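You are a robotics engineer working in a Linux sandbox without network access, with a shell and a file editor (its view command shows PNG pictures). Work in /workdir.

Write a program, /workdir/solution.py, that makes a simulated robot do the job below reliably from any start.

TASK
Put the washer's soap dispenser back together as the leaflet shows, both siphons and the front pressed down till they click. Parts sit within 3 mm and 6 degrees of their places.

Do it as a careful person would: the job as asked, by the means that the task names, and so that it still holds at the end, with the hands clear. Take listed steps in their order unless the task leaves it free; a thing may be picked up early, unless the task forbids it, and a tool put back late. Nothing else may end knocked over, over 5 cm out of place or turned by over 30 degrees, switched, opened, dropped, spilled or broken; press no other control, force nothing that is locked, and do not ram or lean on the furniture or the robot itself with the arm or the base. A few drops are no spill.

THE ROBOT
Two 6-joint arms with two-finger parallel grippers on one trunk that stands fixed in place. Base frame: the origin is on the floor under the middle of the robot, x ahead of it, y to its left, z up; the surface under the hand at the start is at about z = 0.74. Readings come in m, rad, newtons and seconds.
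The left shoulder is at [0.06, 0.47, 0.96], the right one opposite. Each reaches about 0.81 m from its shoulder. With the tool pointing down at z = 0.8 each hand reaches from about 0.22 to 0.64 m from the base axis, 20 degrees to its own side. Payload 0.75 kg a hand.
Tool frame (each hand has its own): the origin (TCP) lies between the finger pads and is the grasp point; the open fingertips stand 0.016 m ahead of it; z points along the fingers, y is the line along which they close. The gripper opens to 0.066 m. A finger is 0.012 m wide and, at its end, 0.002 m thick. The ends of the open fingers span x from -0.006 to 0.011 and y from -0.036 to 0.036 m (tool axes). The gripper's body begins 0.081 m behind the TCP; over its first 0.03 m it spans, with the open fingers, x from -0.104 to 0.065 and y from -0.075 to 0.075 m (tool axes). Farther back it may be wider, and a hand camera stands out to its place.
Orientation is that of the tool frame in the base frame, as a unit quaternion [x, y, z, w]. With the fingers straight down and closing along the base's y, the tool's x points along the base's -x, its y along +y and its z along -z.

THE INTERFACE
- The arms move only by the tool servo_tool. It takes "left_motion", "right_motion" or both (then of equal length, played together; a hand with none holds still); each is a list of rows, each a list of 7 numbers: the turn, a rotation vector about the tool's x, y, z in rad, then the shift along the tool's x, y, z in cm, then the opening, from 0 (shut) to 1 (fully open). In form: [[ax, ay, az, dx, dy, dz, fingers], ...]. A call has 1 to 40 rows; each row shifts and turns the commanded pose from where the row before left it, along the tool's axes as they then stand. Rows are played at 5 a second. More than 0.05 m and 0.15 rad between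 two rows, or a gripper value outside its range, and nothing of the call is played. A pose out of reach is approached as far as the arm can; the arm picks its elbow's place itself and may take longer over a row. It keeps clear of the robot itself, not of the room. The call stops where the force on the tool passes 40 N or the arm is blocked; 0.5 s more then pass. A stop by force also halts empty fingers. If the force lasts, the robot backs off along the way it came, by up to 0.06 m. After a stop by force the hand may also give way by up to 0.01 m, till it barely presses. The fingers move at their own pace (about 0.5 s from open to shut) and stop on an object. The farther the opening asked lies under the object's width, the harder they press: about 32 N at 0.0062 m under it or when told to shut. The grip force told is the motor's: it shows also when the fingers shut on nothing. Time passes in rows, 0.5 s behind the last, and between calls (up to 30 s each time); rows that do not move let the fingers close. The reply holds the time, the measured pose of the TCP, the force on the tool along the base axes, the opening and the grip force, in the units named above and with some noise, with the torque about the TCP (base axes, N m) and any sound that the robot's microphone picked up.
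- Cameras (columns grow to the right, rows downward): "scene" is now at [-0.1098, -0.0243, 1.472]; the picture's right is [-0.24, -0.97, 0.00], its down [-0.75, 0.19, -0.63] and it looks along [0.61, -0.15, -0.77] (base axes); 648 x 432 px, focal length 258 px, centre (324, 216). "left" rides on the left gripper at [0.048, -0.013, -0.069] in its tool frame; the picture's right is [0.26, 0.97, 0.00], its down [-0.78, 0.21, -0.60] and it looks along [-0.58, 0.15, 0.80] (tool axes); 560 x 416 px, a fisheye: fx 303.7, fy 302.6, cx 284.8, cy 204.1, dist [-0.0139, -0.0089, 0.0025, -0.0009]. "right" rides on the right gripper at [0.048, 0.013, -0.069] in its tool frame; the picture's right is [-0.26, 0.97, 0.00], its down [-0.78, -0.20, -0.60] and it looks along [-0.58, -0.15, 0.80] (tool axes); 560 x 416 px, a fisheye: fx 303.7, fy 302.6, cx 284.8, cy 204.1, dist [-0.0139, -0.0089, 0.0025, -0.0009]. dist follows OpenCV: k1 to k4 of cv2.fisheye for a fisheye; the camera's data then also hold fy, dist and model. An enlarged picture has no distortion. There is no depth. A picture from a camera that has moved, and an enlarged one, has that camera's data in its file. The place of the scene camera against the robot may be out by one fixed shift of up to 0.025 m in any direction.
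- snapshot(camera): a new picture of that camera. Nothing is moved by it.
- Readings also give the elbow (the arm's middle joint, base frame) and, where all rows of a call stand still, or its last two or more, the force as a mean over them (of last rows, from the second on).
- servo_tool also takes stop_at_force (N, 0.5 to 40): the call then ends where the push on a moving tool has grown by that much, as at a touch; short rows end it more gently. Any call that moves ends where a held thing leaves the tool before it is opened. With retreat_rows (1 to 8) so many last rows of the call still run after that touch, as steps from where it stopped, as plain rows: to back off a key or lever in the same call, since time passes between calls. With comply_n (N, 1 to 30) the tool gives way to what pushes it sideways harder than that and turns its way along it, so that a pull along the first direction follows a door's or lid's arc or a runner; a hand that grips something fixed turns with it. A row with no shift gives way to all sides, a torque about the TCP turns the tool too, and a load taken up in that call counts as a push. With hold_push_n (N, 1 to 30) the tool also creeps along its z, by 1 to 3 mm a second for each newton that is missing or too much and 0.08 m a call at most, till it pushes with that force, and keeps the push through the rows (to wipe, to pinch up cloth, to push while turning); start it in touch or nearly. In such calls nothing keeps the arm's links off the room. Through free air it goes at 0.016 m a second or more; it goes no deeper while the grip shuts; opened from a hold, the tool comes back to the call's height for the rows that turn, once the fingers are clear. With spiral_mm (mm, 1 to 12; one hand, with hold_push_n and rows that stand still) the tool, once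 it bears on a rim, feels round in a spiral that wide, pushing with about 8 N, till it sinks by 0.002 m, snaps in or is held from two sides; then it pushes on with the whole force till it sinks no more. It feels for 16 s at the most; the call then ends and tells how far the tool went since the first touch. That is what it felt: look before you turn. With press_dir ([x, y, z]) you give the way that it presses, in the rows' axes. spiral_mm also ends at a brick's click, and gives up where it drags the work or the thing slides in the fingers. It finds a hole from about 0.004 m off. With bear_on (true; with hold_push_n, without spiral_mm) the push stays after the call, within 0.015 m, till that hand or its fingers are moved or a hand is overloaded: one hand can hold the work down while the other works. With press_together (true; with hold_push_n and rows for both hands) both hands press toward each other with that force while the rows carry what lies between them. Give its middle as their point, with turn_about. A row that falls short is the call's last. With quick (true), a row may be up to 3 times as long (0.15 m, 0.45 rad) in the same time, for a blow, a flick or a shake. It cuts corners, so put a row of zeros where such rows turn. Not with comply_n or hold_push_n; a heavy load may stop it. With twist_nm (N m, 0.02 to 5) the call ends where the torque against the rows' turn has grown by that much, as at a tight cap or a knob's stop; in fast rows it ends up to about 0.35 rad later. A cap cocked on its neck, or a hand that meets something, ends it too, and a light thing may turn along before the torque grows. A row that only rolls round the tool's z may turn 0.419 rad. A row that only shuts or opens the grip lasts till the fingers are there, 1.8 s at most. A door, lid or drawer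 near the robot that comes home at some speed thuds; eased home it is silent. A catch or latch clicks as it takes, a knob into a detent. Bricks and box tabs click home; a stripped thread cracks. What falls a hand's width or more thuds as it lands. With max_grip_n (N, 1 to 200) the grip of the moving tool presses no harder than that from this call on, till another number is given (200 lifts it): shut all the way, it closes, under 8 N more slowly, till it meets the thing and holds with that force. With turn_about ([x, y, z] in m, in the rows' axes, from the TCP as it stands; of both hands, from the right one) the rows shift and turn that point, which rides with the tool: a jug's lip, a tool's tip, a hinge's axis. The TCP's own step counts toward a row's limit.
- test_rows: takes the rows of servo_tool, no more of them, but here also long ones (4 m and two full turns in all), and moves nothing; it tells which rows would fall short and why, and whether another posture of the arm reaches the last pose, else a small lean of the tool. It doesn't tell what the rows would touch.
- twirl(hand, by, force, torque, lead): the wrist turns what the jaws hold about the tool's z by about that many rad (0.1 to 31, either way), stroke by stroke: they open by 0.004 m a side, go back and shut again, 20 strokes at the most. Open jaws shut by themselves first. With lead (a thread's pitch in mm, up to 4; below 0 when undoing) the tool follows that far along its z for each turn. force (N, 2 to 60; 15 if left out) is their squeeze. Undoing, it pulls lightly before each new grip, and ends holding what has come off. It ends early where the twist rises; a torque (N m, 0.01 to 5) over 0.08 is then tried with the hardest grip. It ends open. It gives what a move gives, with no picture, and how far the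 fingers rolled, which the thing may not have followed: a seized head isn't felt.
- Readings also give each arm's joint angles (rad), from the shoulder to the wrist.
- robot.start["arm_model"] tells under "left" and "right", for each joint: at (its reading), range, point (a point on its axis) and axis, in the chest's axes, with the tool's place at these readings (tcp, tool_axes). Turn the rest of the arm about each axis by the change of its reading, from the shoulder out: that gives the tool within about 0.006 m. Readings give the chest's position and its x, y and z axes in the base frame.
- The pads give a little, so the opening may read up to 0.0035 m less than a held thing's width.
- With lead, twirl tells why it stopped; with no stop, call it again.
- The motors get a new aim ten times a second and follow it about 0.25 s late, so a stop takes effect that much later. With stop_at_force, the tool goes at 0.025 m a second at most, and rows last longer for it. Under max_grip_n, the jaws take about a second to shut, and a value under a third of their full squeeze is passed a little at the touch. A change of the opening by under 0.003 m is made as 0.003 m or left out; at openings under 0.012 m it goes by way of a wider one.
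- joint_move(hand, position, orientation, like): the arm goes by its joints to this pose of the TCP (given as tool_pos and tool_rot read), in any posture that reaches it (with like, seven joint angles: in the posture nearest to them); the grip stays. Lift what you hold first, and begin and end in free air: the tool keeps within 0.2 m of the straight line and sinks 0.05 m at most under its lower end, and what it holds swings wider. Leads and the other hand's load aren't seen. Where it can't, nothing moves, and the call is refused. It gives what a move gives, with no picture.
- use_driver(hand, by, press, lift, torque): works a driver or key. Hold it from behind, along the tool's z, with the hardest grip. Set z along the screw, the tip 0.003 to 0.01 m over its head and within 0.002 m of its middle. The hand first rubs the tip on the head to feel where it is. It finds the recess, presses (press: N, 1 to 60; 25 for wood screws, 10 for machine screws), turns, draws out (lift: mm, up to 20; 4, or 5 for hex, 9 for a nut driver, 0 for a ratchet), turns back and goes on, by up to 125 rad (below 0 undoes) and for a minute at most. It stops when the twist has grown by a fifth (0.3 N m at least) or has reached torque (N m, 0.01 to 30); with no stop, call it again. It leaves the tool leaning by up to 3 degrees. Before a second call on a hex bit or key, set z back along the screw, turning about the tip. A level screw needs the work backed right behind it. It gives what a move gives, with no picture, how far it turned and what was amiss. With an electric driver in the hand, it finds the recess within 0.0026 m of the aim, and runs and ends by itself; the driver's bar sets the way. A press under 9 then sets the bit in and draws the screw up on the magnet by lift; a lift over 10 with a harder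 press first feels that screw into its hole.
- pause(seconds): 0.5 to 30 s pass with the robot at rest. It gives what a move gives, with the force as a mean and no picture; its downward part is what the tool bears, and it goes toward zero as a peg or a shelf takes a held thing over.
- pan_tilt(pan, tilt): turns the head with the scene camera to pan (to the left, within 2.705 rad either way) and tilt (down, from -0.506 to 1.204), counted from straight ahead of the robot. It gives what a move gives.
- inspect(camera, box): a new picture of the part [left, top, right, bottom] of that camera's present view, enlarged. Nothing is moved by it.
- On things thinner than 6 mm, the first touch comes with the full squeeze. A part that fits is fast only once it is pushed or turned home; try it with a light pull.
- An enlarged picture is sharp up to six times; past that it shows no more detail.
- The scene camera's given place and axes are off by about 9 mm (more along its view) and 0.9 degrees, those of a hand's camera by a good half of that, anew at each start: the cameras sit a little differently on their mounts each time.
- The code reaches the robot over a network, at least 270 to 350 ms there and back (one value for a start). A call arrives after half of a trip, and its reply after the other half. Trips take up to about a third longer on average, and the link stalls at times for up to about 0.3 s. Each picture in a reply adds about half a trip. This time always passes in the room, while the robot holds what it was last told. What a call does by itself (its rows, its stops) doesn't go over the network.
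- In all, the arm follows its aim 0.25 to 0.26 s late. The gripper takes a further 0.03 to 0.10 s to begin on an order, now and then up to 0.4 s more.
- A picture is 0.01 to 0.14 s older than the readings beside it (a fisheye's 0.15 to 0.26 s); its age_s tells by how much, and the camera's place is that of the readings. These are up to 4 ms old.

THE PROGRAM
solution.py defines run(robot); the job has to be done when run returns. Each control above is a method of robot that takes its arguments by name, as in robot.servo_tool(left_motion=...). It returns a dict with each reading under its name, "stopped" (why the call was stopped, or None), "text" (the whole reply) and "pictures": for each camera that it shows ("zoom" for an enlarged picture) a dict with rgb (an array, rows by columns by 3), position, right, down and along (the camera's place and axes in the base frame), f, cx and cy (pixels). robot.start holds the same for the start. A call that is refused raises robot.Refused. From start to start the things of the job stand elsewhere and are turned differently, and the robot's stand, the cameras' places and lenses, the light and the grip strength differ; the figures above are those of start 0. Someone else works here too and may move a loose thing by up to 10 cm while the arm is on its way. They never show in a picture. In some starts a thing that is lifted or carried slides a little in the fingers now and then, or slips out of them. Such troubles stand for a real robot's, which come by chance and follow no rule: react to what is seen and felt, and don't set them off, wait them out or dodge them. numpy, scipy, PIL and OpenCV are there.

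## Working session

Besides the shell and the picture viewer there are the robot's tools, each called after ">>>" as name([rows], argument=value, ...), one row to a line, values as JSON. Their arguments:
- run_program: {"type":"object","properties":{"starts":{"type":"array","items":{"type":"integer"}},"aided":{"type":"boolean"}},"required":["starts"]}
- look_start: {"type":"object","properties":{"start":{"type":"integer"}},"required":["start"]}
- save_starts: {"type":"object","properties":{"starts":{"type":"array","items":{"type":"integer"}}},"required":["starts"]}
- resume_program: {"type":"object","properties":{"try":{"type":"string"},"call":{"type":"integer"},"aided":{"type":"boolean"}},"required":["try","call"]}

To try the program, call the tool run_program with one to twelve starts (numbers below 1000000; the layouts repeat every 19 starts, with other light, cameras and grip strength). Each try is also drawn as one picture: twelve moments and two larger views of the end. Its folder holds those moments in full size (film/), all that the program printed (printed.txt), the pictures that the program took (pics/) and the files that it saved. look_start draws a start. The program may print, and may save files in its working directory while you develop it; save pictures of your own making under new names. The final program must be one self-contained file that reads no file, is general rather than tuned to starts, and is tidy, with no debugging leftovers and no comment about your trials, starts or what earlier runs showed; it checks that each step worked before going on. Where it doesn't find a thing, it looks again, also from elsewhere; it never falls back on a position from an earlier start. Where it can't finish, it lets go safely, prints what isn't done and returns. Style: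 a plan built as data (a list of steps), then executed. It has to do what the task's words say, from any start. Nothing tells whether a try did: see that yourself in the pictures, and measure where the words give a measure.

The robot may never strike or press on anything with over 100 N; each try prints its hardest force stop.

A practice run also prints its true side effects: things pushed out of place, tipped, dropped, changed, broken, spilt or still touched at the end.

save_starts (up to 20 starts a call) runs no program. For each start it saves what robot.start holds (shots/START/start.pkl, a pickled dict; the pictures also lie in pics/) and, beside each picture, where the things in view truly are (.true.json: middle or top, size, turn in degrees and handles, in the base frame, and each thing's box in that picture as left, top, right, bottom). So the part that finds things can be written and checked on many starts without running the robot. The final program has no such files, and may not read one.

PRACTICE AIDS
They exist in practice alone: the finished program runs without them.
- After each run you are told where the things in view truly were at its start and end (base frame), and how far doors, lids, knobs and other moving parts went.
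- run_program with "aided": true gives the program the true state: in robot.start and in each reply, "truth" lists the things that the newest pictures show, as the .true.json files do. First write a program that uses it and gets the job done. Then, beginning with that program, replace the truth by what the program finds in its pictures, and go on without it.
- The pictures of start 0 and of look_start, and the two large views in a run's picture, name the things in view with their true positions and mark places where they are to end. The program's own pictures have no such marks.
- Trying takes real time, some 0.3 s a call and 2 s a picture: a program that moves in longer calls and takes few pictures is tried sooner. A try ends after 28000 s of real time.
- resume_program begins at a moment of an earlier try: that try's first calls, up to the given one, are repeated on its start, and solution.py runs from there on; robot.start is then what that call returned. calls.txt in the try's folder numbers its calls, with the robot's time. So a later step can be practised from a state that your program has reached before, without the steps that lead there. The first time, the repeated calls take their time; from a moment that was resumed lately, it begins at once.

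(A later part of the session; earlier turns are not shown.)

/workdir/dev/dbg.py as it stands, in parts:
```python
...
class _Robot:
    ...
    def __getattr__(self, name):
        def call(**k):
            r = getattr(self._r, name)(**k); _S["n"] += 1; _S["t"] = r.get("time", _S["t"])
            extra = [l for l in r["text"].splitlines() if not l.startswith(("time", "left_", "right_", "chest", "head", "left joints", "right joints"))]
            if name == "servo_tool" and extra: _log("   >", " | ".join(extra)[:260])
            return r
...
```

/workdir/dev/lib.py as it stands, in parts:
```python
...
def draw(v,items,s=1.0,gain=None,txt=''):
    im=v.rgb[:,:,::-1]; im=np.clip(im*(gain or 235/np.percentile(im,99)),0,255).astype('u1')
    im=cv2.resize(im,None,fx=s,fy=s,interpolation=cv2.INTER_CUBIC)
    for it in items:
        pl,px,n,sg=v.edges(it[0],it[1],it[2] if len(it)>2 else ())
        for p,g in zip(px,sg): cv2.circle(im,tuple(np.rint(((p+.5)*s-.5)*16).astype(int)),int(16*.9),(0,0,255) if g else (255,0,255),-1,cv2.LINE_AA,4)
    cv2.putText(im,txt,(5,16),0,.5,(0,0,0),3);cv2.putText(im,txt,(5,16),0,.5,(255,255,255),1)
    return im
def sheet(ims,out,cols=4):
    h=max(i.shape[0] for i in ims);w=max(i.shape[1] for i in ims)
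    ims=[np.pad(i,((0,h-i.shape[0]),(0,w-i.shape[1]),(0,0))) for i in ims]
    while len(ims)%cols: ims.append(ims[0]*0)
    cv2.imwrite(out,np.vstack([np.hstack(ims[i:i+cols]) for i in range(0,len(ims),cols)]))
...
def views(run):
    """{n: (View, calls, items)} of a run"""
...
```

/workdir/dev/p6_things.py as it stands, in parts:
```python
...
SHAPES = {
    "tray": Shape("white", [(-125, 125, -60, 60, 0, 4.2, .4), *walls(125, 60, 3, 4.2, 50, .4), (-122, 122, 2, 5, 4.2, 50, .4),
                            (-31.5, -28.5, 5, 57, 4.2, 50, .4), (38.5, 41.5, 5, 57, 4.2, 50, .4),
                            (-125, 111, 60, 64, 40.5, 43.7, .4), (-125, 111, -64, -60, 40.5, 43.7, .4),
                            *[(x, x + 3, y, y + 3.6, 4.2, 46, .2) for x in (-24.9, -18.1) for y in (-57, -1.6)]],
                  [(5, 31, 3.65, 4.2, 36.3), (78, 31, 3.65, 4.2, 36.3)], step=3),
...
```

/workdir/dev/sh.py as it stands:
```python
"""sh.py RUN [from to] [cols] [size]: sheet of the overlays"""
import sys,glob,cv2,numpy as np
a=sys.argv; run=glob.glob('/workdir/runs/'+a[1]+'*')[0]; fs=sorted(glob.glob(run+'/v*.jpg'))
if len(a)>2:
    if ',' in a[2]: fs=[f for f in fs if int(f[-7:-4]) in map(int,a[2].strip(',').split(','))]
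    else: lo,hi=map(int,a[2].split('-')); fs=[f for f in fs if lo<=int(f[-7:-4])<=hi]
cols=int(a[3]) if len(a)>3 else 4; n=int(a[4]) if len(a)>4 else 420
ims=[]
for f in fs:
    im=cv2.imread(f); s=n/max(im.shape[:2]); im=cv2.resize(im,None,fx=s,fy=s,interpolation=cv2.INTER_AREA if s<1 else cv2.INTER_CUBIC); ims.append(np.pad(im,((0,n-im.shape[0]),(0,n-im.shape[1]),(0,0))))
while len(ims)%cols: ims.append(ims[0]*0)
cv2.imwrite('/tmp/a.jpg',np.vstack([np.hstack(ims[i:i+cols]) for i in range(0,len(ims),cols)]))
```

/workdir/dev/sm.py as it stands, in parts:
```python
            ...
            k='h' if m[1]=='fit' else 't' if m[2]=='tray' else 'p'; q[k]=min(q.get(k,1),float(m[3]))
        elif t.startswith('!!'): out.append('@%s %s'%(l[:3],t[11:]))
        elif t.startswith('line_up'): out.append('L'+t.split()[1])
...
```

```bash
cd /workdir; python3 dev/sm.py 23
```

```text
# 023_start1 
     6 survey t0.77 p0.69 | 
     8 bring_tr t0.61 | 
    28 insert p0.65 h0.75 t0.55 | L17 s2.1 s-0.6 press4 [-1.8 -1. -0. ] mm [-0.4 -0.3 -0.7] deg
    69 bleach s p0.67 h0.65 t0.57 | L37 s-1. s-0. click18 [1.2 -0.7 -1.2] mm [-0.9 -0.9 -0.4] deg
   141 softener p0.70 h0.67 t0.58 | L10 s-0.1 s-0.5 click20 [0.8 -0.8 -0.6] mm [-1.2 -1.9 -0.1] deg
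   181 divider p0.65 h0.00 t0.54 | L47 s-3.5 s-7.2 s0.1 L46 s-2.2 s-20.5 s-1.9 347   906 Traceback (most recent call last): ValueError: negative dimensions are not allowed
# 023_start2 504  1334
     6 survey t0.87 p0.74 | 
     8 bring_tr t0.55 | 
    26 insert p0.73 h0.71 t0.77 | L11 s1.3 s-0.7 press4 [-0.1 0.7 -0.7] mm [-0.8 -0.4 -0.1] deg
    66 bleach s p0.73 h0.72 t0.71 | L11 s0.4 s-0.8 click20 [0.9 -0.4 -1. ] mm [-0.6 -0.9 0.3] deg
   111 softener p0.75 h0.71 t0.71 | L42 s-7.2 s0.4 L44 s-0.1 s-0.1 click18 [1.2 -0.5 -0.8] mm [-0.8 -1.8 0.4] deg
   245 divider p0.67 h0.04 t0.78 | L29 s-0.4 s1.2 press4 [-0.7 -0.3 -2. ] mm [-1.3 0.2 0.4] deg
   299 front p0.82 h0.88 t0.73 | @326 > stops so far: 1, the hardest at 40 N | stopped in row 3 (right hand) @326 the right hand was stopped: stopped in row 3 (right hand): the force on the tool passed its limit at 40 N (the readings are from after the stop); the commanded pose is now the measured one
   326 recover  | @327 > stops so far: 1, the hardest at 40 N @328 > stops so far: 1, the hardest at 40 N
   328 front h0.08 t0.68 | @329 > stops so far: 1, the hardest at 40 N @331 > stops so far: 1, the hardest at 40 N @332 > stops so far: 1, the hardest at 40 N @333 > stops so far: 1, the hardest at 40 N @335 > stops so far: 1, the hardest at 40 N @336 > stops so far: 1, the hardest at 40 N @337 > stops so far: 1, the hardest at 40 N @338 > stops so far: 1, the hardest at 40 N @339 > stops so far: 1, the hardest at 40 N @340 > stops so far: 1, the hardest at 40 N @341 > stops so far: 1, the hardest at 40 N @342 > stops so far: 1, the hardest at 40 N @344 > stops so far: 1, the hardest at 40 N @345 > stops so far: 1, the hardest at 40 N @346 > stops so far: 1, the hardest at 40 N @347 > stops so far: 1, the hardest at 40 N @348 > stops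 so far: 1, the hardest at 40 N @349 > stops so far: 1, the hardest at 40 N @350 > stops so far: 1, the hardest at 40 N @351 > stops so far: 1, the hardest at 40 N @353 > stops so far: 1, the hardest at 40 N @354 > stops so far: 1, the hardest at 40 N @355 > stops so far: 1, the hardest at 40 N @357 > stops so far: 1, the hardest at 40 N @358 > stops so far: 1, the hardest at 40 N @359 > stops so far: 1, the hardest at 40 N @360 > stops so far: 1, the hardest at 40 N @362 > stops so far: 1, the hardest at 40 N @363 > stops so far: 1, the hardest at 40 N @364 > stops so far: 1, the hardest at 40 N @365 > stops so far: 1, the hardest at 40 N @366 > stops so far: 1, the hardest at 40 N @367 > stops so far: 1, the hardest at 40 N @368 > stops so far: 1, the hardest at 40 N @369 > stops so far: 1, the hardest at 40 N L39 @371 > stops so far: 1, the hardest at 40 N @372 > stops so far: 1, the hardest at 40 N @374 > stops so far: 1, the hardest at 40 N @375 > stops so far: 1, the hardest at 40 N @376 > stops so far: 1, the hardest at 40 N @377 > stops so far: 1, the hardest at 40 N @378 > stops so far: 1, the hardest at 40 N @379 > stops so far: 1, the hardest at 40 N @380 > stops so far: 1, the hardest at 40 N @381 > stops so far: 1, the hardest at 40 N @383 > stops so far: 1, the hardest at 40 N @384 > stops so far: 1, the hardest at 40 N @385 > stops so far: 1, the hardest at 40 N @386 > stops so far: 1, the hardest at 40 N @387 > stops so far: 1, the hardest at 40 N @388 > stops so far: 1, the hardest at 40 N @389 > stops so far: 1, the hardest at 40 N @390 > stops so far: 1, the hardest at 40 N @392 > stops so far: 1, the hardest at 40 N @393 > stops so far: 1, the hardest at 40 N @394 > stops so far: 1, the hardest at 40 N @395 > stops so far: 1, the hardest at 40 N @396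 > stops so far: 1, the hardest at 40 N @397 > stops so far: 1, the hardest at 40 N @398 > stops so far: 1, the hardest at 40 N @399 > stops so far: 1, the hardest at 40 N @401 > stops so far: 1, the hardest at 40 N @402 > stops so far: 1, the hardest at 40 N @403 > stops so far: 1, the hardest at 40 N @404 > stops so far: 1, the hardest at 40 N @405 > stops so far: 1, the hardest at 40 N @406 > stops so far: 1, the hardest at 40 N @407 > stops so far: 1, the hardest at 40 N @409 > stops so far: 1, the hardest at 40 N @410 > stops so far: 1, the hardest at 40 N @411 > stops so far: 1, the hardest at 40 N @412 > stops so far: 1, the hardest at 40 N @413 > stops so far: 1, the hardest at 40 N @414 > stops so far: 1, the hardest at 40 N @415 > stops so far: 1, the hardest at 40 N @416 > stops so far: 1, the hardest at 40 N @418 > stops so far: 1, the hardest at 40 N @419 > stops so far: 1, the hardest at 40 N @420 > stops so far: 1, the hardest at 40 N @421 > stops so far: 1, the hardest at 40 N @422 > stops so far: 1, the hardest at 40 N @423 > stops so far: 1, the hardest at 40 N @424 > stops so far: 1, the hardest at 40 N @425 > stops so far: 1, the hardest at 40 N L53 @427 > stops so far: 1, the hardest at 40 N @428 > stops so far: 1, the hardest at 40 N @430 > stops so far: 1, the hardest at 40 N @431 > stops so far: 1, the hardest at 40 N @432 > stops so far: 1, the hardest at 40 N @433 > stops so far: 1, the hardest at 40 N @434 > stops so far: 1, the hardest at 40 N @435 > stops so far: 1, the hardest at 40 N @436 > stops so far: 1, the hardest at 40 N @437 > stops so far: 1, the hardest at 40 N @439 > stops so far: 2, the hardest at 40 N | stopped in row 10 (right hand @439 the right hand was stopped: stopped in row 10 (right hand): the force on the tool passed its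 limit at 40 N (the readings are from after the stop); the commanded pose is now the measured one
   439 recover  | @440 > stops so far: 2, the hardest at 40 N @441 > stops so far: 2, the hardest at 40 N
   441 front h0.85 t0.79 p0.84 | @442 > stops so far: 2, the hardest at 40 N @444 > stops so far: 2, the hardest at 40 N @445 > stops so far: 2, the hardest at 40 N @446 > stops so far: 2, the hardest at 40 N @447 > stops so far: 2, the hardest at 40 N @448 > stops so far: 2, the hardest at 40 N @450 > stops so far: 2, the hardest at 40 N @451 > stops so far: 2, the hardest at 40 N @452 > stops so far: 2, the hardest at 40 N @453 > stops so far: 2, the hardest at 40 N @454 > stops so far: 2, the hardest at 40 N @455 > stops so far: 2, the hardest at 40 N @456 > stops so far: 2, the hardest at 40 N @457 > stops so far: 2, the hardest at 40 N @459 > stops so far: 2, the hardest at 40 N @460 > stops so far: 2, the hardest at 40 N @462 > stops so far: 2, the hardest at 40 N @463 > stops so far: 2, the hardest at 40 N @464 > stops so far: 2, the hardest at 40 N @465 > stops so far: 2, the hardest at 40 N @466 > stops so far: 2, the hardest at 40 N @467 > stops so far: 2, the hardest at 40 N @468 > stops so far: 2, the hardest at 40 N @469 > stops so far: 2, the hardest at 40 N @471 > stops so far: 2, the hardest at 40 N @472 > stops so far: 2, the hardest at 40 N @473 > stops so far: 2, the hardest at 40 N @474 > stops so far: 2, the hardest at 40 N @475 > stops so far: 2, the hardest at 40 N @476 > stops so far: 2, the hardest at 40 N @477 > stops so far: 2, the hardest at 40 N @479 > stops so far: 2, the hardest at 40 N @480 > stops so far: 2, the hardest at 40 N @481 > stops so far: 2, the hardest at 40 N @482 > stops so far: 2, the hardest at 40 N @483 > stops so far: 2,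 the hardest at 40 N @484 > stops so far: 2, the hardest at 40 N @485 > stops so far: 2, the hardest at 40 N L42 @487 > stops so far: 2, the hardest at 40 N @488 > stops so far: 2, the hardest at 40 N @489 > stops so far: 2, the hardest at 40 N @490 > stops so far: 2, the hardest at 40 N @491 > stops so far: 2, the hardest at 40 N @492 > stops so far: 2, the hardest at 40 N @493 > stops so far: 2, the hardest at 40 N @494 > stops so far: 2, the hardest at 40 N @495 > stops so far: 2, the hardest at 40 N @496 > stops so far: 2, the hardest at 40 N @498 > stops so far: 2, the hardest at 40 N @499 > stops so far: 2, the hardest at 40 N click22 @500 > stops so far: 2, the hardest at 40 N @501 > stops so far: 2, the hardest at 40 N [-0.7 -0.4 -0.4] mm [-0.2 0.1 0.1] deg @504 > stops so far: 2, the hardest at 40 N
# 023_start3 336   890
     6 survey t0.85 p0.67 | 
     8 bring_tr t0.57 | 
    25 insert p0.72 h0.77 t0.67 | L17 s-1.5 s-0.6 press4 [-1.4 0.2 -0.1] mm [-0.5 -0.5 -0.2] deg
    65 bleach s p0.71 h0.67 t0.64 | L16 s-0. s1. click18 [1.1 -0.7 -1.3] mm [-0.7 -0.7 -0.2] deg
   113 softener p0.73 h0.73 t0.62 | L5 s-0.2 s-0.1 click20 [0.8 -0.4 -1. ] mm [-0.3 -0.4 -0.6] deg
   150 divider p0.69 h0.04 t0.70 | L39 s-1.7 s-0.5 press4 [0.2 2.6 -3. ] mm [0.1 0. 0.3] deg
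   217 front p0.68 h0.11 t0.60 | L52 s0. s-4.3 click16 [-1.6 4. 3.5] mm [4.4 0.2 0.3] deg @300 the front is not in its seat
   301 front p0.79 h0.88 t0.25 | @321 the tray is not where it was
   321 recover t0.10 | @336 the tray is not in sight
# 023_start4 317   831
     6 survey t0.81 p0.64 | 
     8 bring_tr t0.57 | 
    28 insert p0.78 h0.71 t0.70 | L21 s-1. s-0.7 press4 [0. 0.1 -0.5] mm [0.1 0.4 0.4] deg
    76 bleach s p0.73 h0.73 t0.73 | L8 s-0.2 s-1.7 click22 [0.7 -0.4 -1.4] mm [-0.8 -0.4 0.4] deg
   115 softener p0.76 h0.77 t0.69 | L10 s-0.1 s-0.1 click16 [1. -0.5 -0.7] mm [-1. -1.6 -0.5] deg
   156 divider p0.66 h0.31 t0.78 | @201 > stopped in row 9 (right hand): the held thing left the tool; the com @201 the right hand was stopped: stopped in row 9 (right hand): the held thing left the tool; the commanded pose is now the measured one
   203 divider p0.23 | @212 the divider is not where it was
   212 recover p0.63 | 
   214 divider p0.64 h0.26 t0.77 | L41 s0.7 s-2.2 press4 [-0.1 -0.3 -0. ] mm [0.1 -0.5 -0.2] deg
   279 front p0.81 h0.72 t0.72 | @300 > stops so far: 1, the hardest at 40 N | stopped in row 8 (right hand) @300 the right hand was stopped: stopped in row 8 (right hand): the force on the tool passed its limit at 40 N (the readings are from after the stop); the commanded pose is now the measured one
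   300 recover  | @301 > stops so far: 1, the hardest at 40 N @302 > stops so far: 1, the hardest at 40 N
   302 front h0.67 t0.76 | @303 > stops so far: 1, the hardest at 40 N @305 > stops so far: 1, the hardest at 40 N @306 > stops so far: 1, the hardest at 40 N @307 > stops so far: 1, the hardest at 40 N @308 > stops so far: 2, the hardest at 40 N | stopped in row 9 (right hand) @308 the right hand was stopped: stopped in row 9 (right hand): the force on the tool passed its limit at 40 N (the readings are from after the stop); the commanded pose is now the measured one
   308 recover  | @309 > stops so far: 2, the hardest at 40 N @310 > stops so far: 2, the hardest at 40 N
   310 front h0.74 t0.77 | @311 > stops so far: 2, the hardest at 40 N @313 > stops so far: 2, the hardest at 40 N @314 > stops so far: 2, the hardest at 40 N @315 > stops so far: 2, the hardest at 40 N @316 > stops so far: 2, the hardest at 40 N @317 > stops so far: 3, the hardest at 40 N | stopped in row 10 (right hand @317 the right hand was stopped: stopped in row 10 (right hand): the force on the tool passed its limit at 40 N (the readings are from after the stop); the commanded pose is now the measured one
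```

```bash
cd /workdir; sed -i 's/"left joints", "right joints"))\]/"left joints", "right joints", "stops so far"))]/' dev/dbg.py; sed -i "s/elif t.startswith('>') and 'heard: snap' not in t:.*/elif t.startswith('>') and 'heard: snap' not in t and 'stop' not in t: out.append('@%s %s'%(l[:3],t[:50]))/; s/out.append('@%s %s'%(l\[:3\],t\[11:\]))/out.append('@%s %s'%(l[:3],t[11:100].replace('the right hand was stopped: stopped in ','')))/" dev/sm.py
cat > dev/lg.sh <<'E'
#!/bin/bash
# lg.sh RUN lo hi [filter]
awk -v lo=$2 -v hi=$3 '$1>=lo && $1<=hi' /workdir/runs/$1*/log.txt | grep -v "stops so far" | grep -Ev "${4:-^$}" | sed -E 's/ +/ /g; s/\[ /[/g; s/ [0-9.]+s$//' | cut -d' ' -f1,3- | cut -c1-160
E
chmod +x dev/lg.sh; dev/lg.sh 023_start4 279 308; python3 -c "
from PIL import Image
import glob
fs=sorted(glob.glob('/workdir/runs/023_start4/film/*')); print(fs[-4:])"
```

```text
279 find divider q0.64 n85 (381.4 32.0 742.1) yaw 178.6 tilt 0.5 d [1.1 -3.6 -2. ] mm [-0.2 -0.2 -0.1] deg
279 off_seat divider [-0.1 -0.3 -0. ] mm [0.1 -0.5 -0.2] deg
279 == put_in front
279 choose room 0.39 hold (4.0 1.9 79.2) yaw 90.0 tilt 10.0
280 grip 36.0 -> 35.7
281 move (410.4 -422.0 864.4) yaw 2.4 tilt 10.1 bend 2.14 miss [-3.3 6.2 -3.3] mm [1.4 -0.1 0.3] deg
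282 find front q0.87 n214 (418.0 -413.2 743.4) yaw -89.4 tilt 1.9 d [9.6 5.2 1.4] mm [1.9 -0.9 -1.7] deg
283 grip 36.0 -> 35.7
285 settle x2 bend 2.13 miss [0.4 -0.6 -0.3] mm [0. -0.1 0.1] deg
286 find front q0.81 n199 (417.0 -414.5 744.3) yaw -89.4 tilt 0.7 d [-0.9 -1.3 0.8] mm [-1.1 0.5 -0.1] deg
287 shift [-0. 0. -20.7] short [0.4 -0.8 -1.4] F [2. -0.9 2.5]
288 find front q0.83 n140 (416.8 -415.5 744.1) yaw -89.4 tilt 0.7 d [-0.3 -1. -0.2] mm [-0.3 -0.2 -0. ] deg
289 grip 0.0 -> 17.4
290 move (418.4 -419.0 930.0) yaw 0.4 tilt 11.2 bend 2.02 miss [-2.9 -2.6 -1.9] mm [-0.7 0.1 -0.5] deg
291 move (225.5 -44.8 928.8) yaw -91.1 tilt 10.4 bend 1.27 miss [9.7 -6.5 4.2] mm [-1. -2.8 -1.3] deg
292 fit front q0.72 n60 d [0.6 1.7 4.4] mm [-3.9 0.7 0.5] deg
292 find tray q0.72 n262 (370.3 -4.7 741.1) yaw 178.1 tilt 3.4 d [9.3 -9.9 3.2] mm [-2.4 -2.3 -0.8] deg
292 level bias [2.9 -0.5 -0. ]
292 see_both off seat [-9.9 58.3 112.2] mm [2.5 0.3 -0.6] deg pads [3.8 1.7 73.2] mm 
293 move (228.2 4.0 930.5) yaw -91.9 tilt 6.4 bend 0.99 miss [10.4 -6.3 4.2] mm [-1. -2.6 -1.9] deg
300 !! TROUBLE the right hand was stopped: stopped in row 8 (right hand): the force on the tool passed its limit at 40 N (the readings are from after the stop);
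300 == recover
301 move (228.9 7.9 932.2) yaw -92.0 tilt 5.2 bend 0.98 miss [-0.7 -0.8 -3.3] mm [-0.5 0.4 -0.1] deg
302 move (420.0 -380.0 1020.0) yaw 0.0 tilt 0.0 bend 1.64 miss [-1.8 0.8 -4.1] mm [1. 1. -0.] deg
302 == put_in front
303 move (226.5 -46.0 930.5) yaw -91.9 tilt 6.4 bend 1.31 miss [1.1 -2.1 0.8] mm [-0.3 0.1 0.2] deg
304 fit front q0.67 n62 d [1.1 1.6 3. ] mm [-2.8 0.4 0.6] deg
304 find tray q0.76 n232 (363.6 4.5 736.4) yaw 177.8 tilt 1.1 d [1.1 0.7 -1.6] mm [-0.7 -0.9 -0.3] deg
304 level bias [3.6 0.4 -0. ]
304 see_both off seat [-3.4 57.9 112.6] mm [2.4 -0.8 0.2] deg pads [4.2 2.1 74.3] mm 
305 move (225.6 7.0 931.5) yaw -91.9 tilt 3.5 bend 1.03 miss [0.6 -2.3 -1.8] mm [-0.5 0.4 -0.1] deg
308 !! TROUBLE the right hand was stopped: stopped in row 9 (right hand): the force on the tool passed its limit at 40 N (the readings are from after the stop);
308 == recover
['/workdir/runs/023_start4/film/08_462s.png', '/workdir/runs/023_start4/film/09_583s.png', '/workdir/runs/023_start4/film/10_764s.png', '/workdir/runs/023_start4/film/11_831s.png']
```

View /workdir/runs/023_start4/film.png

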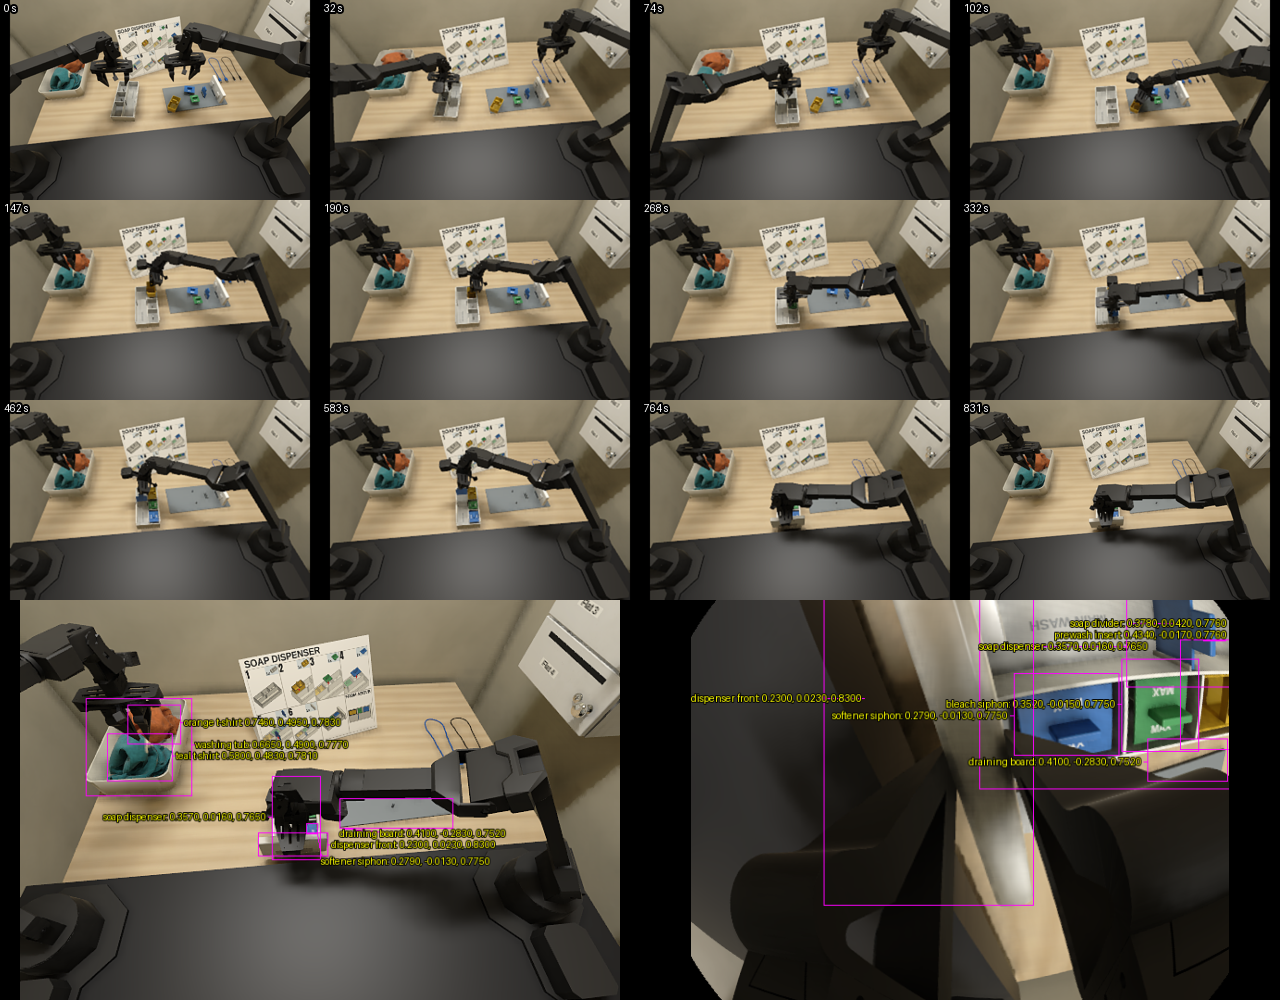

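```bash
cd /workdir; dev/lg.sh 023_start3 228 300 "settle|_bear|find tray|move|level"; ls runs/023_start3/v2[2-9]*.jpg | xargs -n1 basename | tr '\n' ' '
```

```text
228 shift [0. 0. -21.6] short [0.3 0.2 0.6] F [0.6 0.1 2. ]
229 find front q0.82 n204 (407.3 -372.0 743.8) yaw -95.8 tilt 1.1 d [-0.2 0.3 0.1] mm [-0. 0. 0.] deg
230 grip 0.0 -> 17.4
233 fit front q0.75 n96 d [0.1 -0.3 -2.1] mm [0.7 0.3 0.2] deg
233 see_both off seat [-6. 52.5 111.7] mm [-1.7 -0.1 -0.8] deg pads [3.9 -0.1 67.3] mm 
243 fit front q0.36 n84 d [-0.2 2.7 1.1] mm [-1.5 -0.1 0. ] deg
243 fit front q0.34 n86 d [-1.2 -1.5 -0. ] mm [1. -0.7 -0.5] deg
243 fit front q0.69 n92 d [0.8 7.1 1.2] mm [-4.3 0.6 0.9] deg
243 fit front q0.30 n86 d [0. 4.1 2.3] mm [-3.2 0. 0.6] deg
243 fit front q0.32 n89 d [-0.8 1.4 -0.5] mm [-0.8 -0.4 0. ] deg
243 fit front q0.30 n98 d [2.1 0. -1. ] mm [0.3 0.6 0.7] deg
243 fit front q0.11 n91 d [-0.4 -0.5 0.6] mm [0.1 -0.1 -0.3] deg
243 fit front q0.37 n96 d [2.6 2.8 0.9] mm [-1.9 1. 1.1] deg
243 fit front q0.29 n93 d [1.3 -2.6 -0.6] mm [1.7 0.4 0.1] deg
243 see_both off seat [8.1 10.9 24.9] mm [-1.3 -1.4 -0.5] deg pads [3.3 -1.3 63.8] mm 
252 fit front q0.76 n75 d [-0.5 -0.7 -2.4] mm [2. -0.6 0.2] deg
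252 see_both off seat [-5.8 16.7 25.7] mm [-1.6 0.1 2. ] deg pads [3.8 -1.4 62.3] mm 
261 fit front q0.40 n75 d [0.9 2.9 2.3] mm [-3.1 0.6 0.5] deg
261 fit front q0.90 n77 d [-0.4 -0.5 -0.7] mm [0.6 -0.1 -0.2] deg
261 fit front q0.35 n75 d [0.3 0.7 1.8] mm [-1. 0.3 0. ] deg
261 fit front q0.41 n76 d [-0.2 0.4 -1.3] mm [1.3 -0.2 -0.3] deg
261 fit front q0.51 n68 d [0.9 4.4 0.4] mm [-3.2 0.7 0.5] deg
261 fit front q0.33 n76 d [0.4 1.4 0.9] mm [-0.1 0.1 0. ] deg
261 fit front q0.23 n66 d [0.3 0.6 1. ] mm [-0.8 0.2 0. ] deg
261 fit front q0.24 n70 d [0.9 2.1 2. ] mm [-0.7 0.2 -0. ] deg
261 fit front q0.30 n79 d [0.5 3.4 -0.1] mm [-0.8 0.2 0.2] deg
261 see_both off seat [10.1 23.6 26.5] mm [8.4 0.2 3.4] deg pads [3.9 -1.3 62. ] mm 
268 fit front q0.75 n77 d [-0.3 -0.2 0.6] mm [-0.6 0.1 0. ] deg
268 see_both off seat [2.5 -1.1 24. ] mm [1. -0.2 -0.9] deg pads [3.7 -0.6 62.6] mm 
277 fit front q0.73 n77 d [-0.3 0.1 0.6] mm [-0.3 0.1 -0.1] deg
277 see_both off seat [2.3 -3.8 25.1] mm [0.2 0.1 -1. ] deg pads [3.6 -0.6 63. ] mm 
286 fit front q0.73 n77 d [-0.3 0.2 0.3] mm [-0.1 0. -0. ] deg
286 see_both off seat [2.1 -0. 24.9] mm [0.3 0.4 -0.3] deg pads [3.7 -0.7 63.1] mm 
286 line_up 52 calls
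287 shift [0. 0. -11.8] short [0.6 0. 0. ] F [1.1 0.1 1.3]
288 shift [0. 0. -13.1] short [0.9 -0.9 -4.3] F [-1.2 -3.1 6.9]
294 > heard: snap
296 press clicked True after 8
297 grip 32.0 -> 32.5
300 find front q0.68 n192 (233.6 55.6 743.6) yaw 178.0 tilt 4.4 d [-0.2 0.9 2.4] mm [2.8 0.2 0.1] deg
300 off_seat front [-1.6 4. 3.5] mm [4.4 0.2 0.3] deg
300 !! TROUBLE the front is not in its seat
300 == recover
v220.jpg v224.jpg v227.jpg v229.jpg v233.jpg v243.jpg v252.jpg v261.jpg v268.jpg v277.jpg v286.jpg v299.jpg 
```

```bash
cd /workdir; dev/lg.sh 023_start3 230 296 "fit|see_both|level"; python3 dev/sh.py 023_start3 233,243,261,286,299,300 3 640
```

```text
230 grip 0.0 -> 17.4
231 move (409.2 -376.0 927.0) yaw -6.0 tilt 4.3 bend 1.84 miss [0.2 -0.7 -2.9] mm [-0.4 0.6 0.1] deg
232 move (223.6 -32.4 925.6) yaw -88.8 tilt 5.1 bend 1.52 miss [2.9 -3.2 -1.6] mm [-1. -0.7 -0.6] deg
233 find tray q0.66 n334 (356.8 19.5 736.8) yaw -178.6 tilt 2.5 d [-0.2 -4.4 -3.4] mm [-2.2 -1.3 0.2] deg
234 move (218.4 19.1 924.0) yaw -88.6 tilt 4.5 bend 1.22 miss [3.4 -2.3 -3.7] mm [-0.7 -0.8 -0.7] deg
242 settle x8 bend 1.35 miss [-2. -9.1 -20.3] mm [-2.6 0.8 -0.4] deg
243 find tray q0.62 n237 (355.3 28.8 736.2) yaw -178.8 tilt 0.6 d [2.7 2.2 0.2] mm [0.6 0.1 -0.2] deg
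251 settle x8 bend 1.24 miss [0.2 0.1 -1.3] mm [-0.2 0.1 -0.2] deg
252 find tray q0.60 n268 (349.8 42.7 735.9) yaw 178.8 tilt 0.9 d [-5.5 13.9 -0.4] mm [0.3 0.1 -2.4] deg
260 settle x8 bend 1.09 miss [0.7 -0.6 0.2] mm [0.2 -0.3 0.1] deg
261 find tray q0.61 n266 (361.2 50.5 736.2) yaw 176.2 tilt 1.1 d [11.4 7.8 0.3] mm [0.2 0. -2.6] deg
267 settle x6 bend 1.18 miss [0.4 0.1 -0.8] mm [-0.2 0.2 -0.2] deg
268 find tray q0.62 n217 (362.9 50.7 735.9) yaw 176.9 tilt 1.2 d [1.7 0.2 -0.3] mm [0.1 -0. 0.7] deg
276 settle x8 bend 1.22 miss [0.3 0.4 0.8] mm [0.2 -0. -0.3] deg
277 find tray q0.66 n227 (364.3 49.3 736.0) yaw 177.8 tilt 1.3 d [1.4 -1.4 0.2] mm [0.1 0. 0.9] deg
285 settle x8 bend 1.24 miss [0.9 -0.1 0.2] mm [-0. -0.3 0. ] deg
286 find tray q0.68 n222 (366.7 49.9 736.2) yaw 178.2 tilt 1.5 d [2.3 0.6 0.1] mm [0.2 0.1 0.4] deg
286 line_up 52 calls
287 shift [0. 0. -11.8] short [0.6 0. 0. ] F [1.1 0.1 1.3]
288 shift [0. 0. -13.1] short [0.9 -0.9 -4.3] F [-1.2 -3.1 6.9]
289 _bear 4 N: (230.1 49.2 812.6) yaw -92.2 tilt 9.0 F [-0.8 -2.2 6.6] clicks 2 w 17.4
290 _bear 6 N: (230.1 48.4 812.5) yaw -92.1 tilt 8.7 F [-1.1 -3. 6.7] clicks 2 w 17.4
291 _bear 8 N: (230.1 48.3 812.5) yaw -92.1 tilt 8.7 F [-0.5 -0.9 9.5] clicks 2 w 17.4
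292 _bear 10 N: (230.2 48.5 812.1) yaw -92.1 tilt 8.7 F [-1.8 -4.1 12.3] clicks 2 w 17.4
293 _bear 12 N: (230.3 48.6 812.2) yaw -92.1 tilt 8.7 F [-0.2 1.5 15.9] clicks 2 w 17.4
294 > heard: snap
294 _bear 14 N: (230.8 48.8 811.2) yaw -92.2 tilt 8.8 F [-1.2 -2.9 16.9] clicks 3 w 17.4
295 _bear 16 N: (230.6 48.6 811.1) yaw -92.2 tilt 8.8 F [1.2 2.4 19.3] clicks 3 w 17.4
296 _bear 0 N: (230.8 48.8 811.2) yaw -92.2 tilt 8.8 F [1.7 4.1 -1.1] clicks 3 w 17.4
296 press clicked True after 8
```

View /tmp/a.jpg

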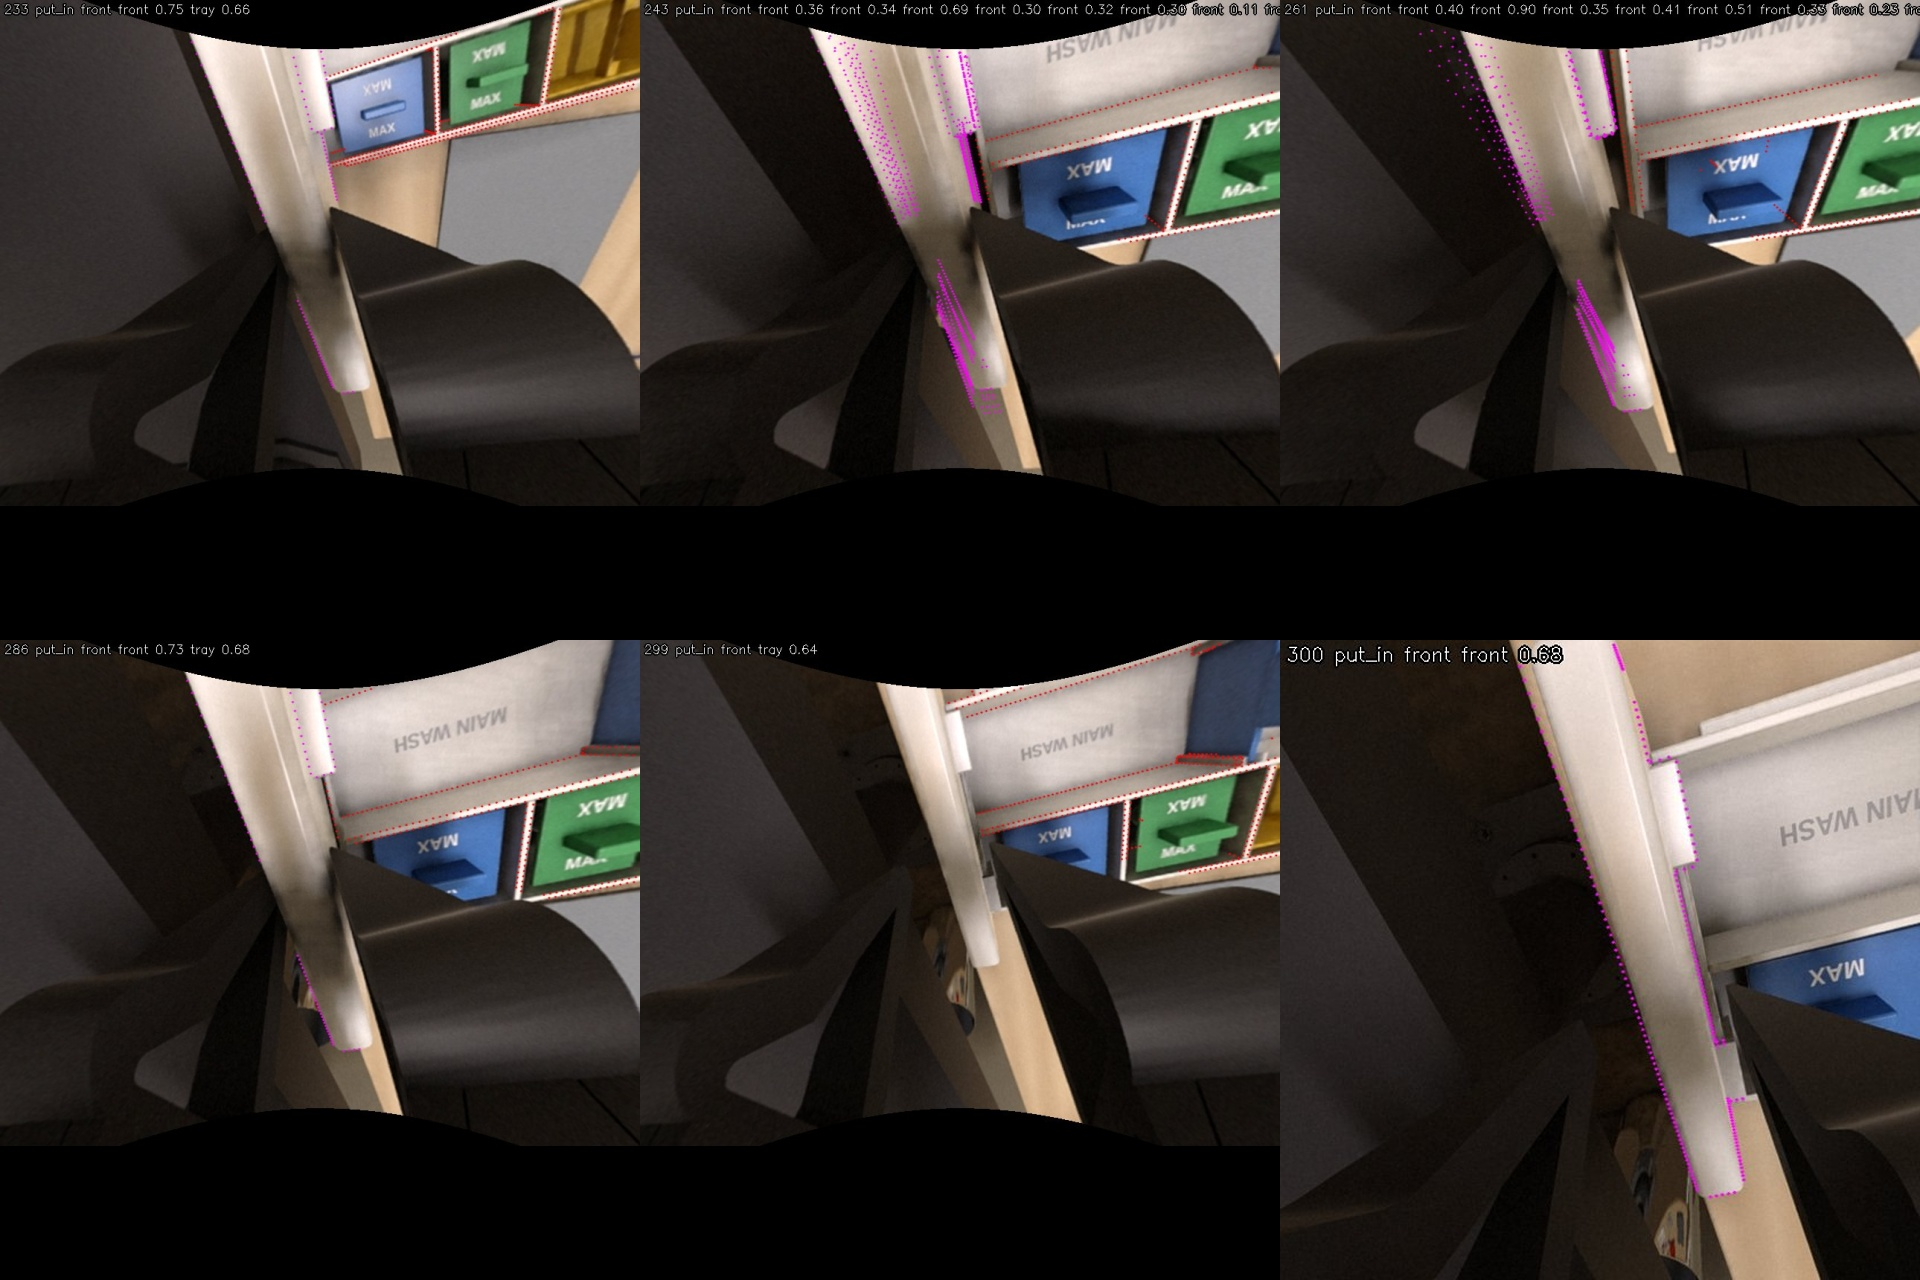

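```bash
cd /workdir; dev/lg.sh 023_start1 181 347 "fit div|level|move|grip" | grep -v "^ " | head -60; ls runs/023_start1/v[123]*.jpg | xargs -n1 basename | tail -22 | tr '\n' ' '
```

```text
181 find softener siphon q0.80 n217 (292.1 -11.8 742.2) yaw -1.3 tilt 2.3 d [-1.3 0.4 -1.4] mm [-0.9 -0.8 -0.5] deg
181 off_seat softener siphon [0.8 -0.8 -0.6] mm [-1.2 -1.9 -0.1] deg
181 == put_in divider
181 choose room 0.51 hold (-0.0 -0.6 65.0) yaw 90.0 tilt 25.0
185 find divider q0.73 n82 (354.7 -307.2 747.6) yaw 86.6 tilt 3.5 d [3.2 5.3 4.9] mm [3.8 -1.1 0.6] deg
189 settle x3 bend 1.84 miss [-0.5 -0.6 -0.5] mm [0.1 -0. -0. ] deg
190 find divider q0.65 n176 (354.6 -308.6 748.0) yaw 86.6 tilt 3.8 d [-0.1 -1.4 0.4] mm [0.4 0.7 0. ] deg
193 settle x3 bend 1.83 miss [0.3 -0.5 0.7] mm [-0. 0. -0.] deg
194 find divider q0.67 n190 (354.3 -308.3 748.4) yaw 86.6 tilt 3.8 d [-0.3 0.3 0.4] mm [0.1 0.2 -0. ] deg
195 shift [0. 0. -21.4] short [-0.4 0.2 -0.8] F [0.6 0.6 2.8]
196 find divider q0.69 n196 (354.7 -309.5 748.6) yaw 86.5 tilt 3.8 d [0.4 -1.3 0.2] mm [-0. -0.1 -0.2] deg
200 find tray q0.61 n761 (365.8 29.1 738.9) yaw -179.9 tilt 1.6 d [-4.1 10.7 3.1] mm [1.6 -0. 1.3] deg
200 see_both off seat [-1.9 62.6 97.8] mm [4.6 0.1 -1.6] deg pads [0.2 1.3 58.1] mm 
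203 settle x2 bend 1.03 miss [-0.9 1. -1.1] mm [-0.3 0.3 0.1] deg
204 find tray q0.67 n425 (367.6 24.4 738.4) yaw -180.0 tilt 0.2 d [1.8 0. 0.4] mm [0.1 -0.2 0. ] deg
204 see_both off seat [3.1 -5.8 63.1] mm [-1.2 -0.3 0.2] deg pads [-0.3 -1.3 59.8] mm 
211 settle x7 bend 1.04 miss [-0.2 0.1 -0. ] mm [-0.1 -0. 0.3] deg
212 find tray q0.65 n415 (367.8 24.3 737.9) yaw 179.9 tilt 0.2 d [0.2 -0.1 -0.5] mm [-0.1 -0. -0.1] deg
212 see_both off seat [1.4 -0.9 48.5] mm [0.7 -0.2 0.4] deg pads [-0.5 -2.3 61.1] mm 
220 settle x8 bend 1.06 miss [-0.4 0.8 0.5] mm [-0. -0.2 0. ] deg
221 find tray q0.66 n418 (367.7 24.2 737.8) yaw 180.0 tilt 0.2 d [-0. -0.1 -0.1] mm [-0. 0. 0.1] deg
221 see_both off seat [1.2 -1.3 49.3] mm [0.4 0. 0.1] deg pads [-0.6 -2.7 61.4] mm 
229 settle x8 bend 1.08 miss [0.2 0. -0.9] mm [0.1 0.2 -0.2] deg
230 find tray q0.66 n424 (367.7 24.6 737.8) yaw 179.9 tilt 0.3 d [0. 0.4 -0.1] mm [0. -0. -0.1] deg
230 see_both off seat [1. -1.2 47.9] mm [-0.5 -0.2 -0. ] deg pads [-0.6 -3.1 61.9] mm 
238 settle x8 bend 1.08 miss [-2.4 1.7 0.3] mm [0. -0.4 0.3] deg
239 find tray q0.65 n436 (367.2 24.2 738.2) yaw 179.9 tilt 0.3 d [-0.6 -0.5 0.4] mm [-0.1 -0. 0. ] deg
239 see_both off seat [2.4 -2.9 49. ] mm [0.1 0.3 0.3] deg pads [-0.7 -3.4 62. ] mm 
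247 settle x8 bend 1.08 miss [-0.3 0.7 1.2] mm [0. 0. -0.2] deg
248 find tray q0.67 n442 (367.4 24.3 738.2) yaw 179.9 tilt 0.3 d [0.2 0.1 0. ] mm [0. 0. 0.] deg
248 see_both off seat [1.6 -1.3 50.5] mm [-0.2 -0.1 -0.2] deg pads [-0.6 -3.1 62. ] mm 
248 line_up 47 calls
249 shift [0. 0. -13.7] short [0.1 -1.2 -3.5] F [2.7 3.8 7.4]
250 shift [0. 0. -36.8] short [0.5 -2.9 -7.2] F [0.3 -0.7 6.4]
251 shift [0. 0. 59.6] short [2.3 -0.9 0.1] F [0. 0. -4.4]
252 find tray q0.67 n415 (363.2 18.6 737.9) yaw -179.9 tilt 0.3 d [-4.2 -5.7 -0.3] mm [0.1 0. 0.2] deg
252 see_both off seat [-0.8 -4.6 59.7] mm [3.9 0.3 0.3] deg pads [-0.7 -4.2 61.3] mm 
257 settle x5 bend 1.21 miss [-0.6 0.8 0.5] mm [0.3 -0.1 0.3] deg
258 find tray q0.69 n383 (363.4 18.9 738.4) yaw -179.8 tilt 0.4 d [0.3 0.3 0.5] mm [0.1 -0. 0.1] deg
258 see_both off seat [1.9 -1.7 66. ] mm [0.1 -0.2 0.2] deg pads [-0.8 -4.5 61.5] mm 
264 settle x6 bend 1.23 miss [0.4 -0.1 0.7] mm [0. 0.2 -0.4] deg
265 find tray q0.65 n417 (363.3 19.2 738.8) yaw -179.8 tilt 0.3 d [-0.2 0.4 0.4] mm [0. 0.2 0.1] deg
265 see_both off seat [0.5 -1.3 49.7] mm [-0.7 0.1 -0.2] deg pads [-0.9 -4.8 61.7] mm 
270 settle x5 bend 1.21 miss [0.1 0.6 -0.6] mm [-0.2 0.1 -0.1] deg
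271 find tray q0.65 n422 (363.0 18.6 738.8) yaw -179.7 tilt 0.2 d [-0.2 -0.6 -0. ] mm [-0.1 -0. 0. ] deg
271 see_both off seat [0.8 -0.8 48.8] mm [0.7 -0.2 -0.1] deg pads [-0.8 -4.7 61.6] mm 
279 settle x8 bend 1.23 miss [-0.3 -0.3 -0.6] mm [-0.1 0.2 0.3] deg
280 find tray q0.64 n424 (362.9 19.1 738.8) yaw -179.7 tilt 0.3 d [-0.1 0.4 0. ] mm [0. -0. 0.] deg
280 see_both off seat [1.4 0.3 48.6] mm [0.2 -0.3 0.3] deg pads [-0.8 -4.7 61.5] mm 
288 settle x8 bend 1.23 miss [0.6 -0.4 0.3] mm [0.2 0.1 -0.2] deg
289 find tray q0.66 n406 (363.4 19.2 738.7) yaw -179.6 tilt 0.3 d [0.5 0.2 -0.1] mm [0.1 0.1 0.1] deg
289 see_both off seat [1.3 -0.7 49.4] mm [-0.4 -0. -0.2] deg pads [-0.9 -4.7 61.7] mm 
297 settle x8 bend 1.23 miss [-0.1 -1.2 -0.9] mm [-0.1 0.3 -0. ] deg
298 find tray q0.64 n414 (363.4 19.3 738.9) yaw -179.5 tilt 0.3 d [0.1 0. 0.3] mm [0. 0.1 0.1] deg
298 see_both off seat [1.7 0.3 48.1] mm [-0.2 -0.2 -0. ] deg pads [-0.8 -4.7 61.5] mm 
298 line_up 46 calls
299 shift [0. 0. -11.3] short [-0.6 -0.5 -2.2] F [-1.2 -1.8 5.8]
300 shift [0. 0. -36.8] short [0.6 -10.4 -20.5] F [0.6 0.2 13.9]
301 shift [0. 0. 56.] short [3.8 -4. -1.9] F [-0.5 0.4 -3.5]
302 find tray q0.68 n331 (359.5 5.4 738.8) yaw -179.5 tilt 0.3 d [-4. -13.9 -0.1] mm [0.1 -0.1 0. ] deg
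v196.jpg v200.jpg v204.jpg v212.jpg v221.jpg v230.jpg v239.jpg v248.jpg v252.jpg v258.jpg v265.jpg v271.jpg v280.jpg v289.jpg v298.jpg v302.jpg v306.jpg v312.jpg v320.jpg v329.jpg v338.jpg v347.jpg 
```

```bash
cd /workdir/dev; cat > t16.py <<'E'
from lib import *
import sys
V=views(sys.argv[1]); ims=[]
for n in map(int,sys.argv[2].split(',')):
    v,calls,items=V[n]
    parts=[it for it in items if it[0] is not None and it[0] is not SHAPES['tray']]
    its=[max(parts,key=lambda it:it[3]+.08*(it is parts[0]))] if parts else []
    its+=[it for it in items if it[0] is SHAPES['tray']][:1]
    x0,y0,x1,y1=map(int,sys.argv[3].split(',')); s=float(sys.argv[4])
    im=draw(v,[it[:3] for it in its],s); im=im[int(y0*s):int(y1*s),int(x0*s):int(x1*s)].copy(); cv2.putText(im,'%d '%n+' '.join('%.2f'%it[3] for it in its),(5,20),0,.7,(0,255,255),2); ims.append(im)
sheet(ims,'/tmp/a.jpg',int(sys.argv[5]))
E
python3 t16.py 023_start1 200,248,298 280,40,560,400 2.3 3
```

```text
(no output)
```

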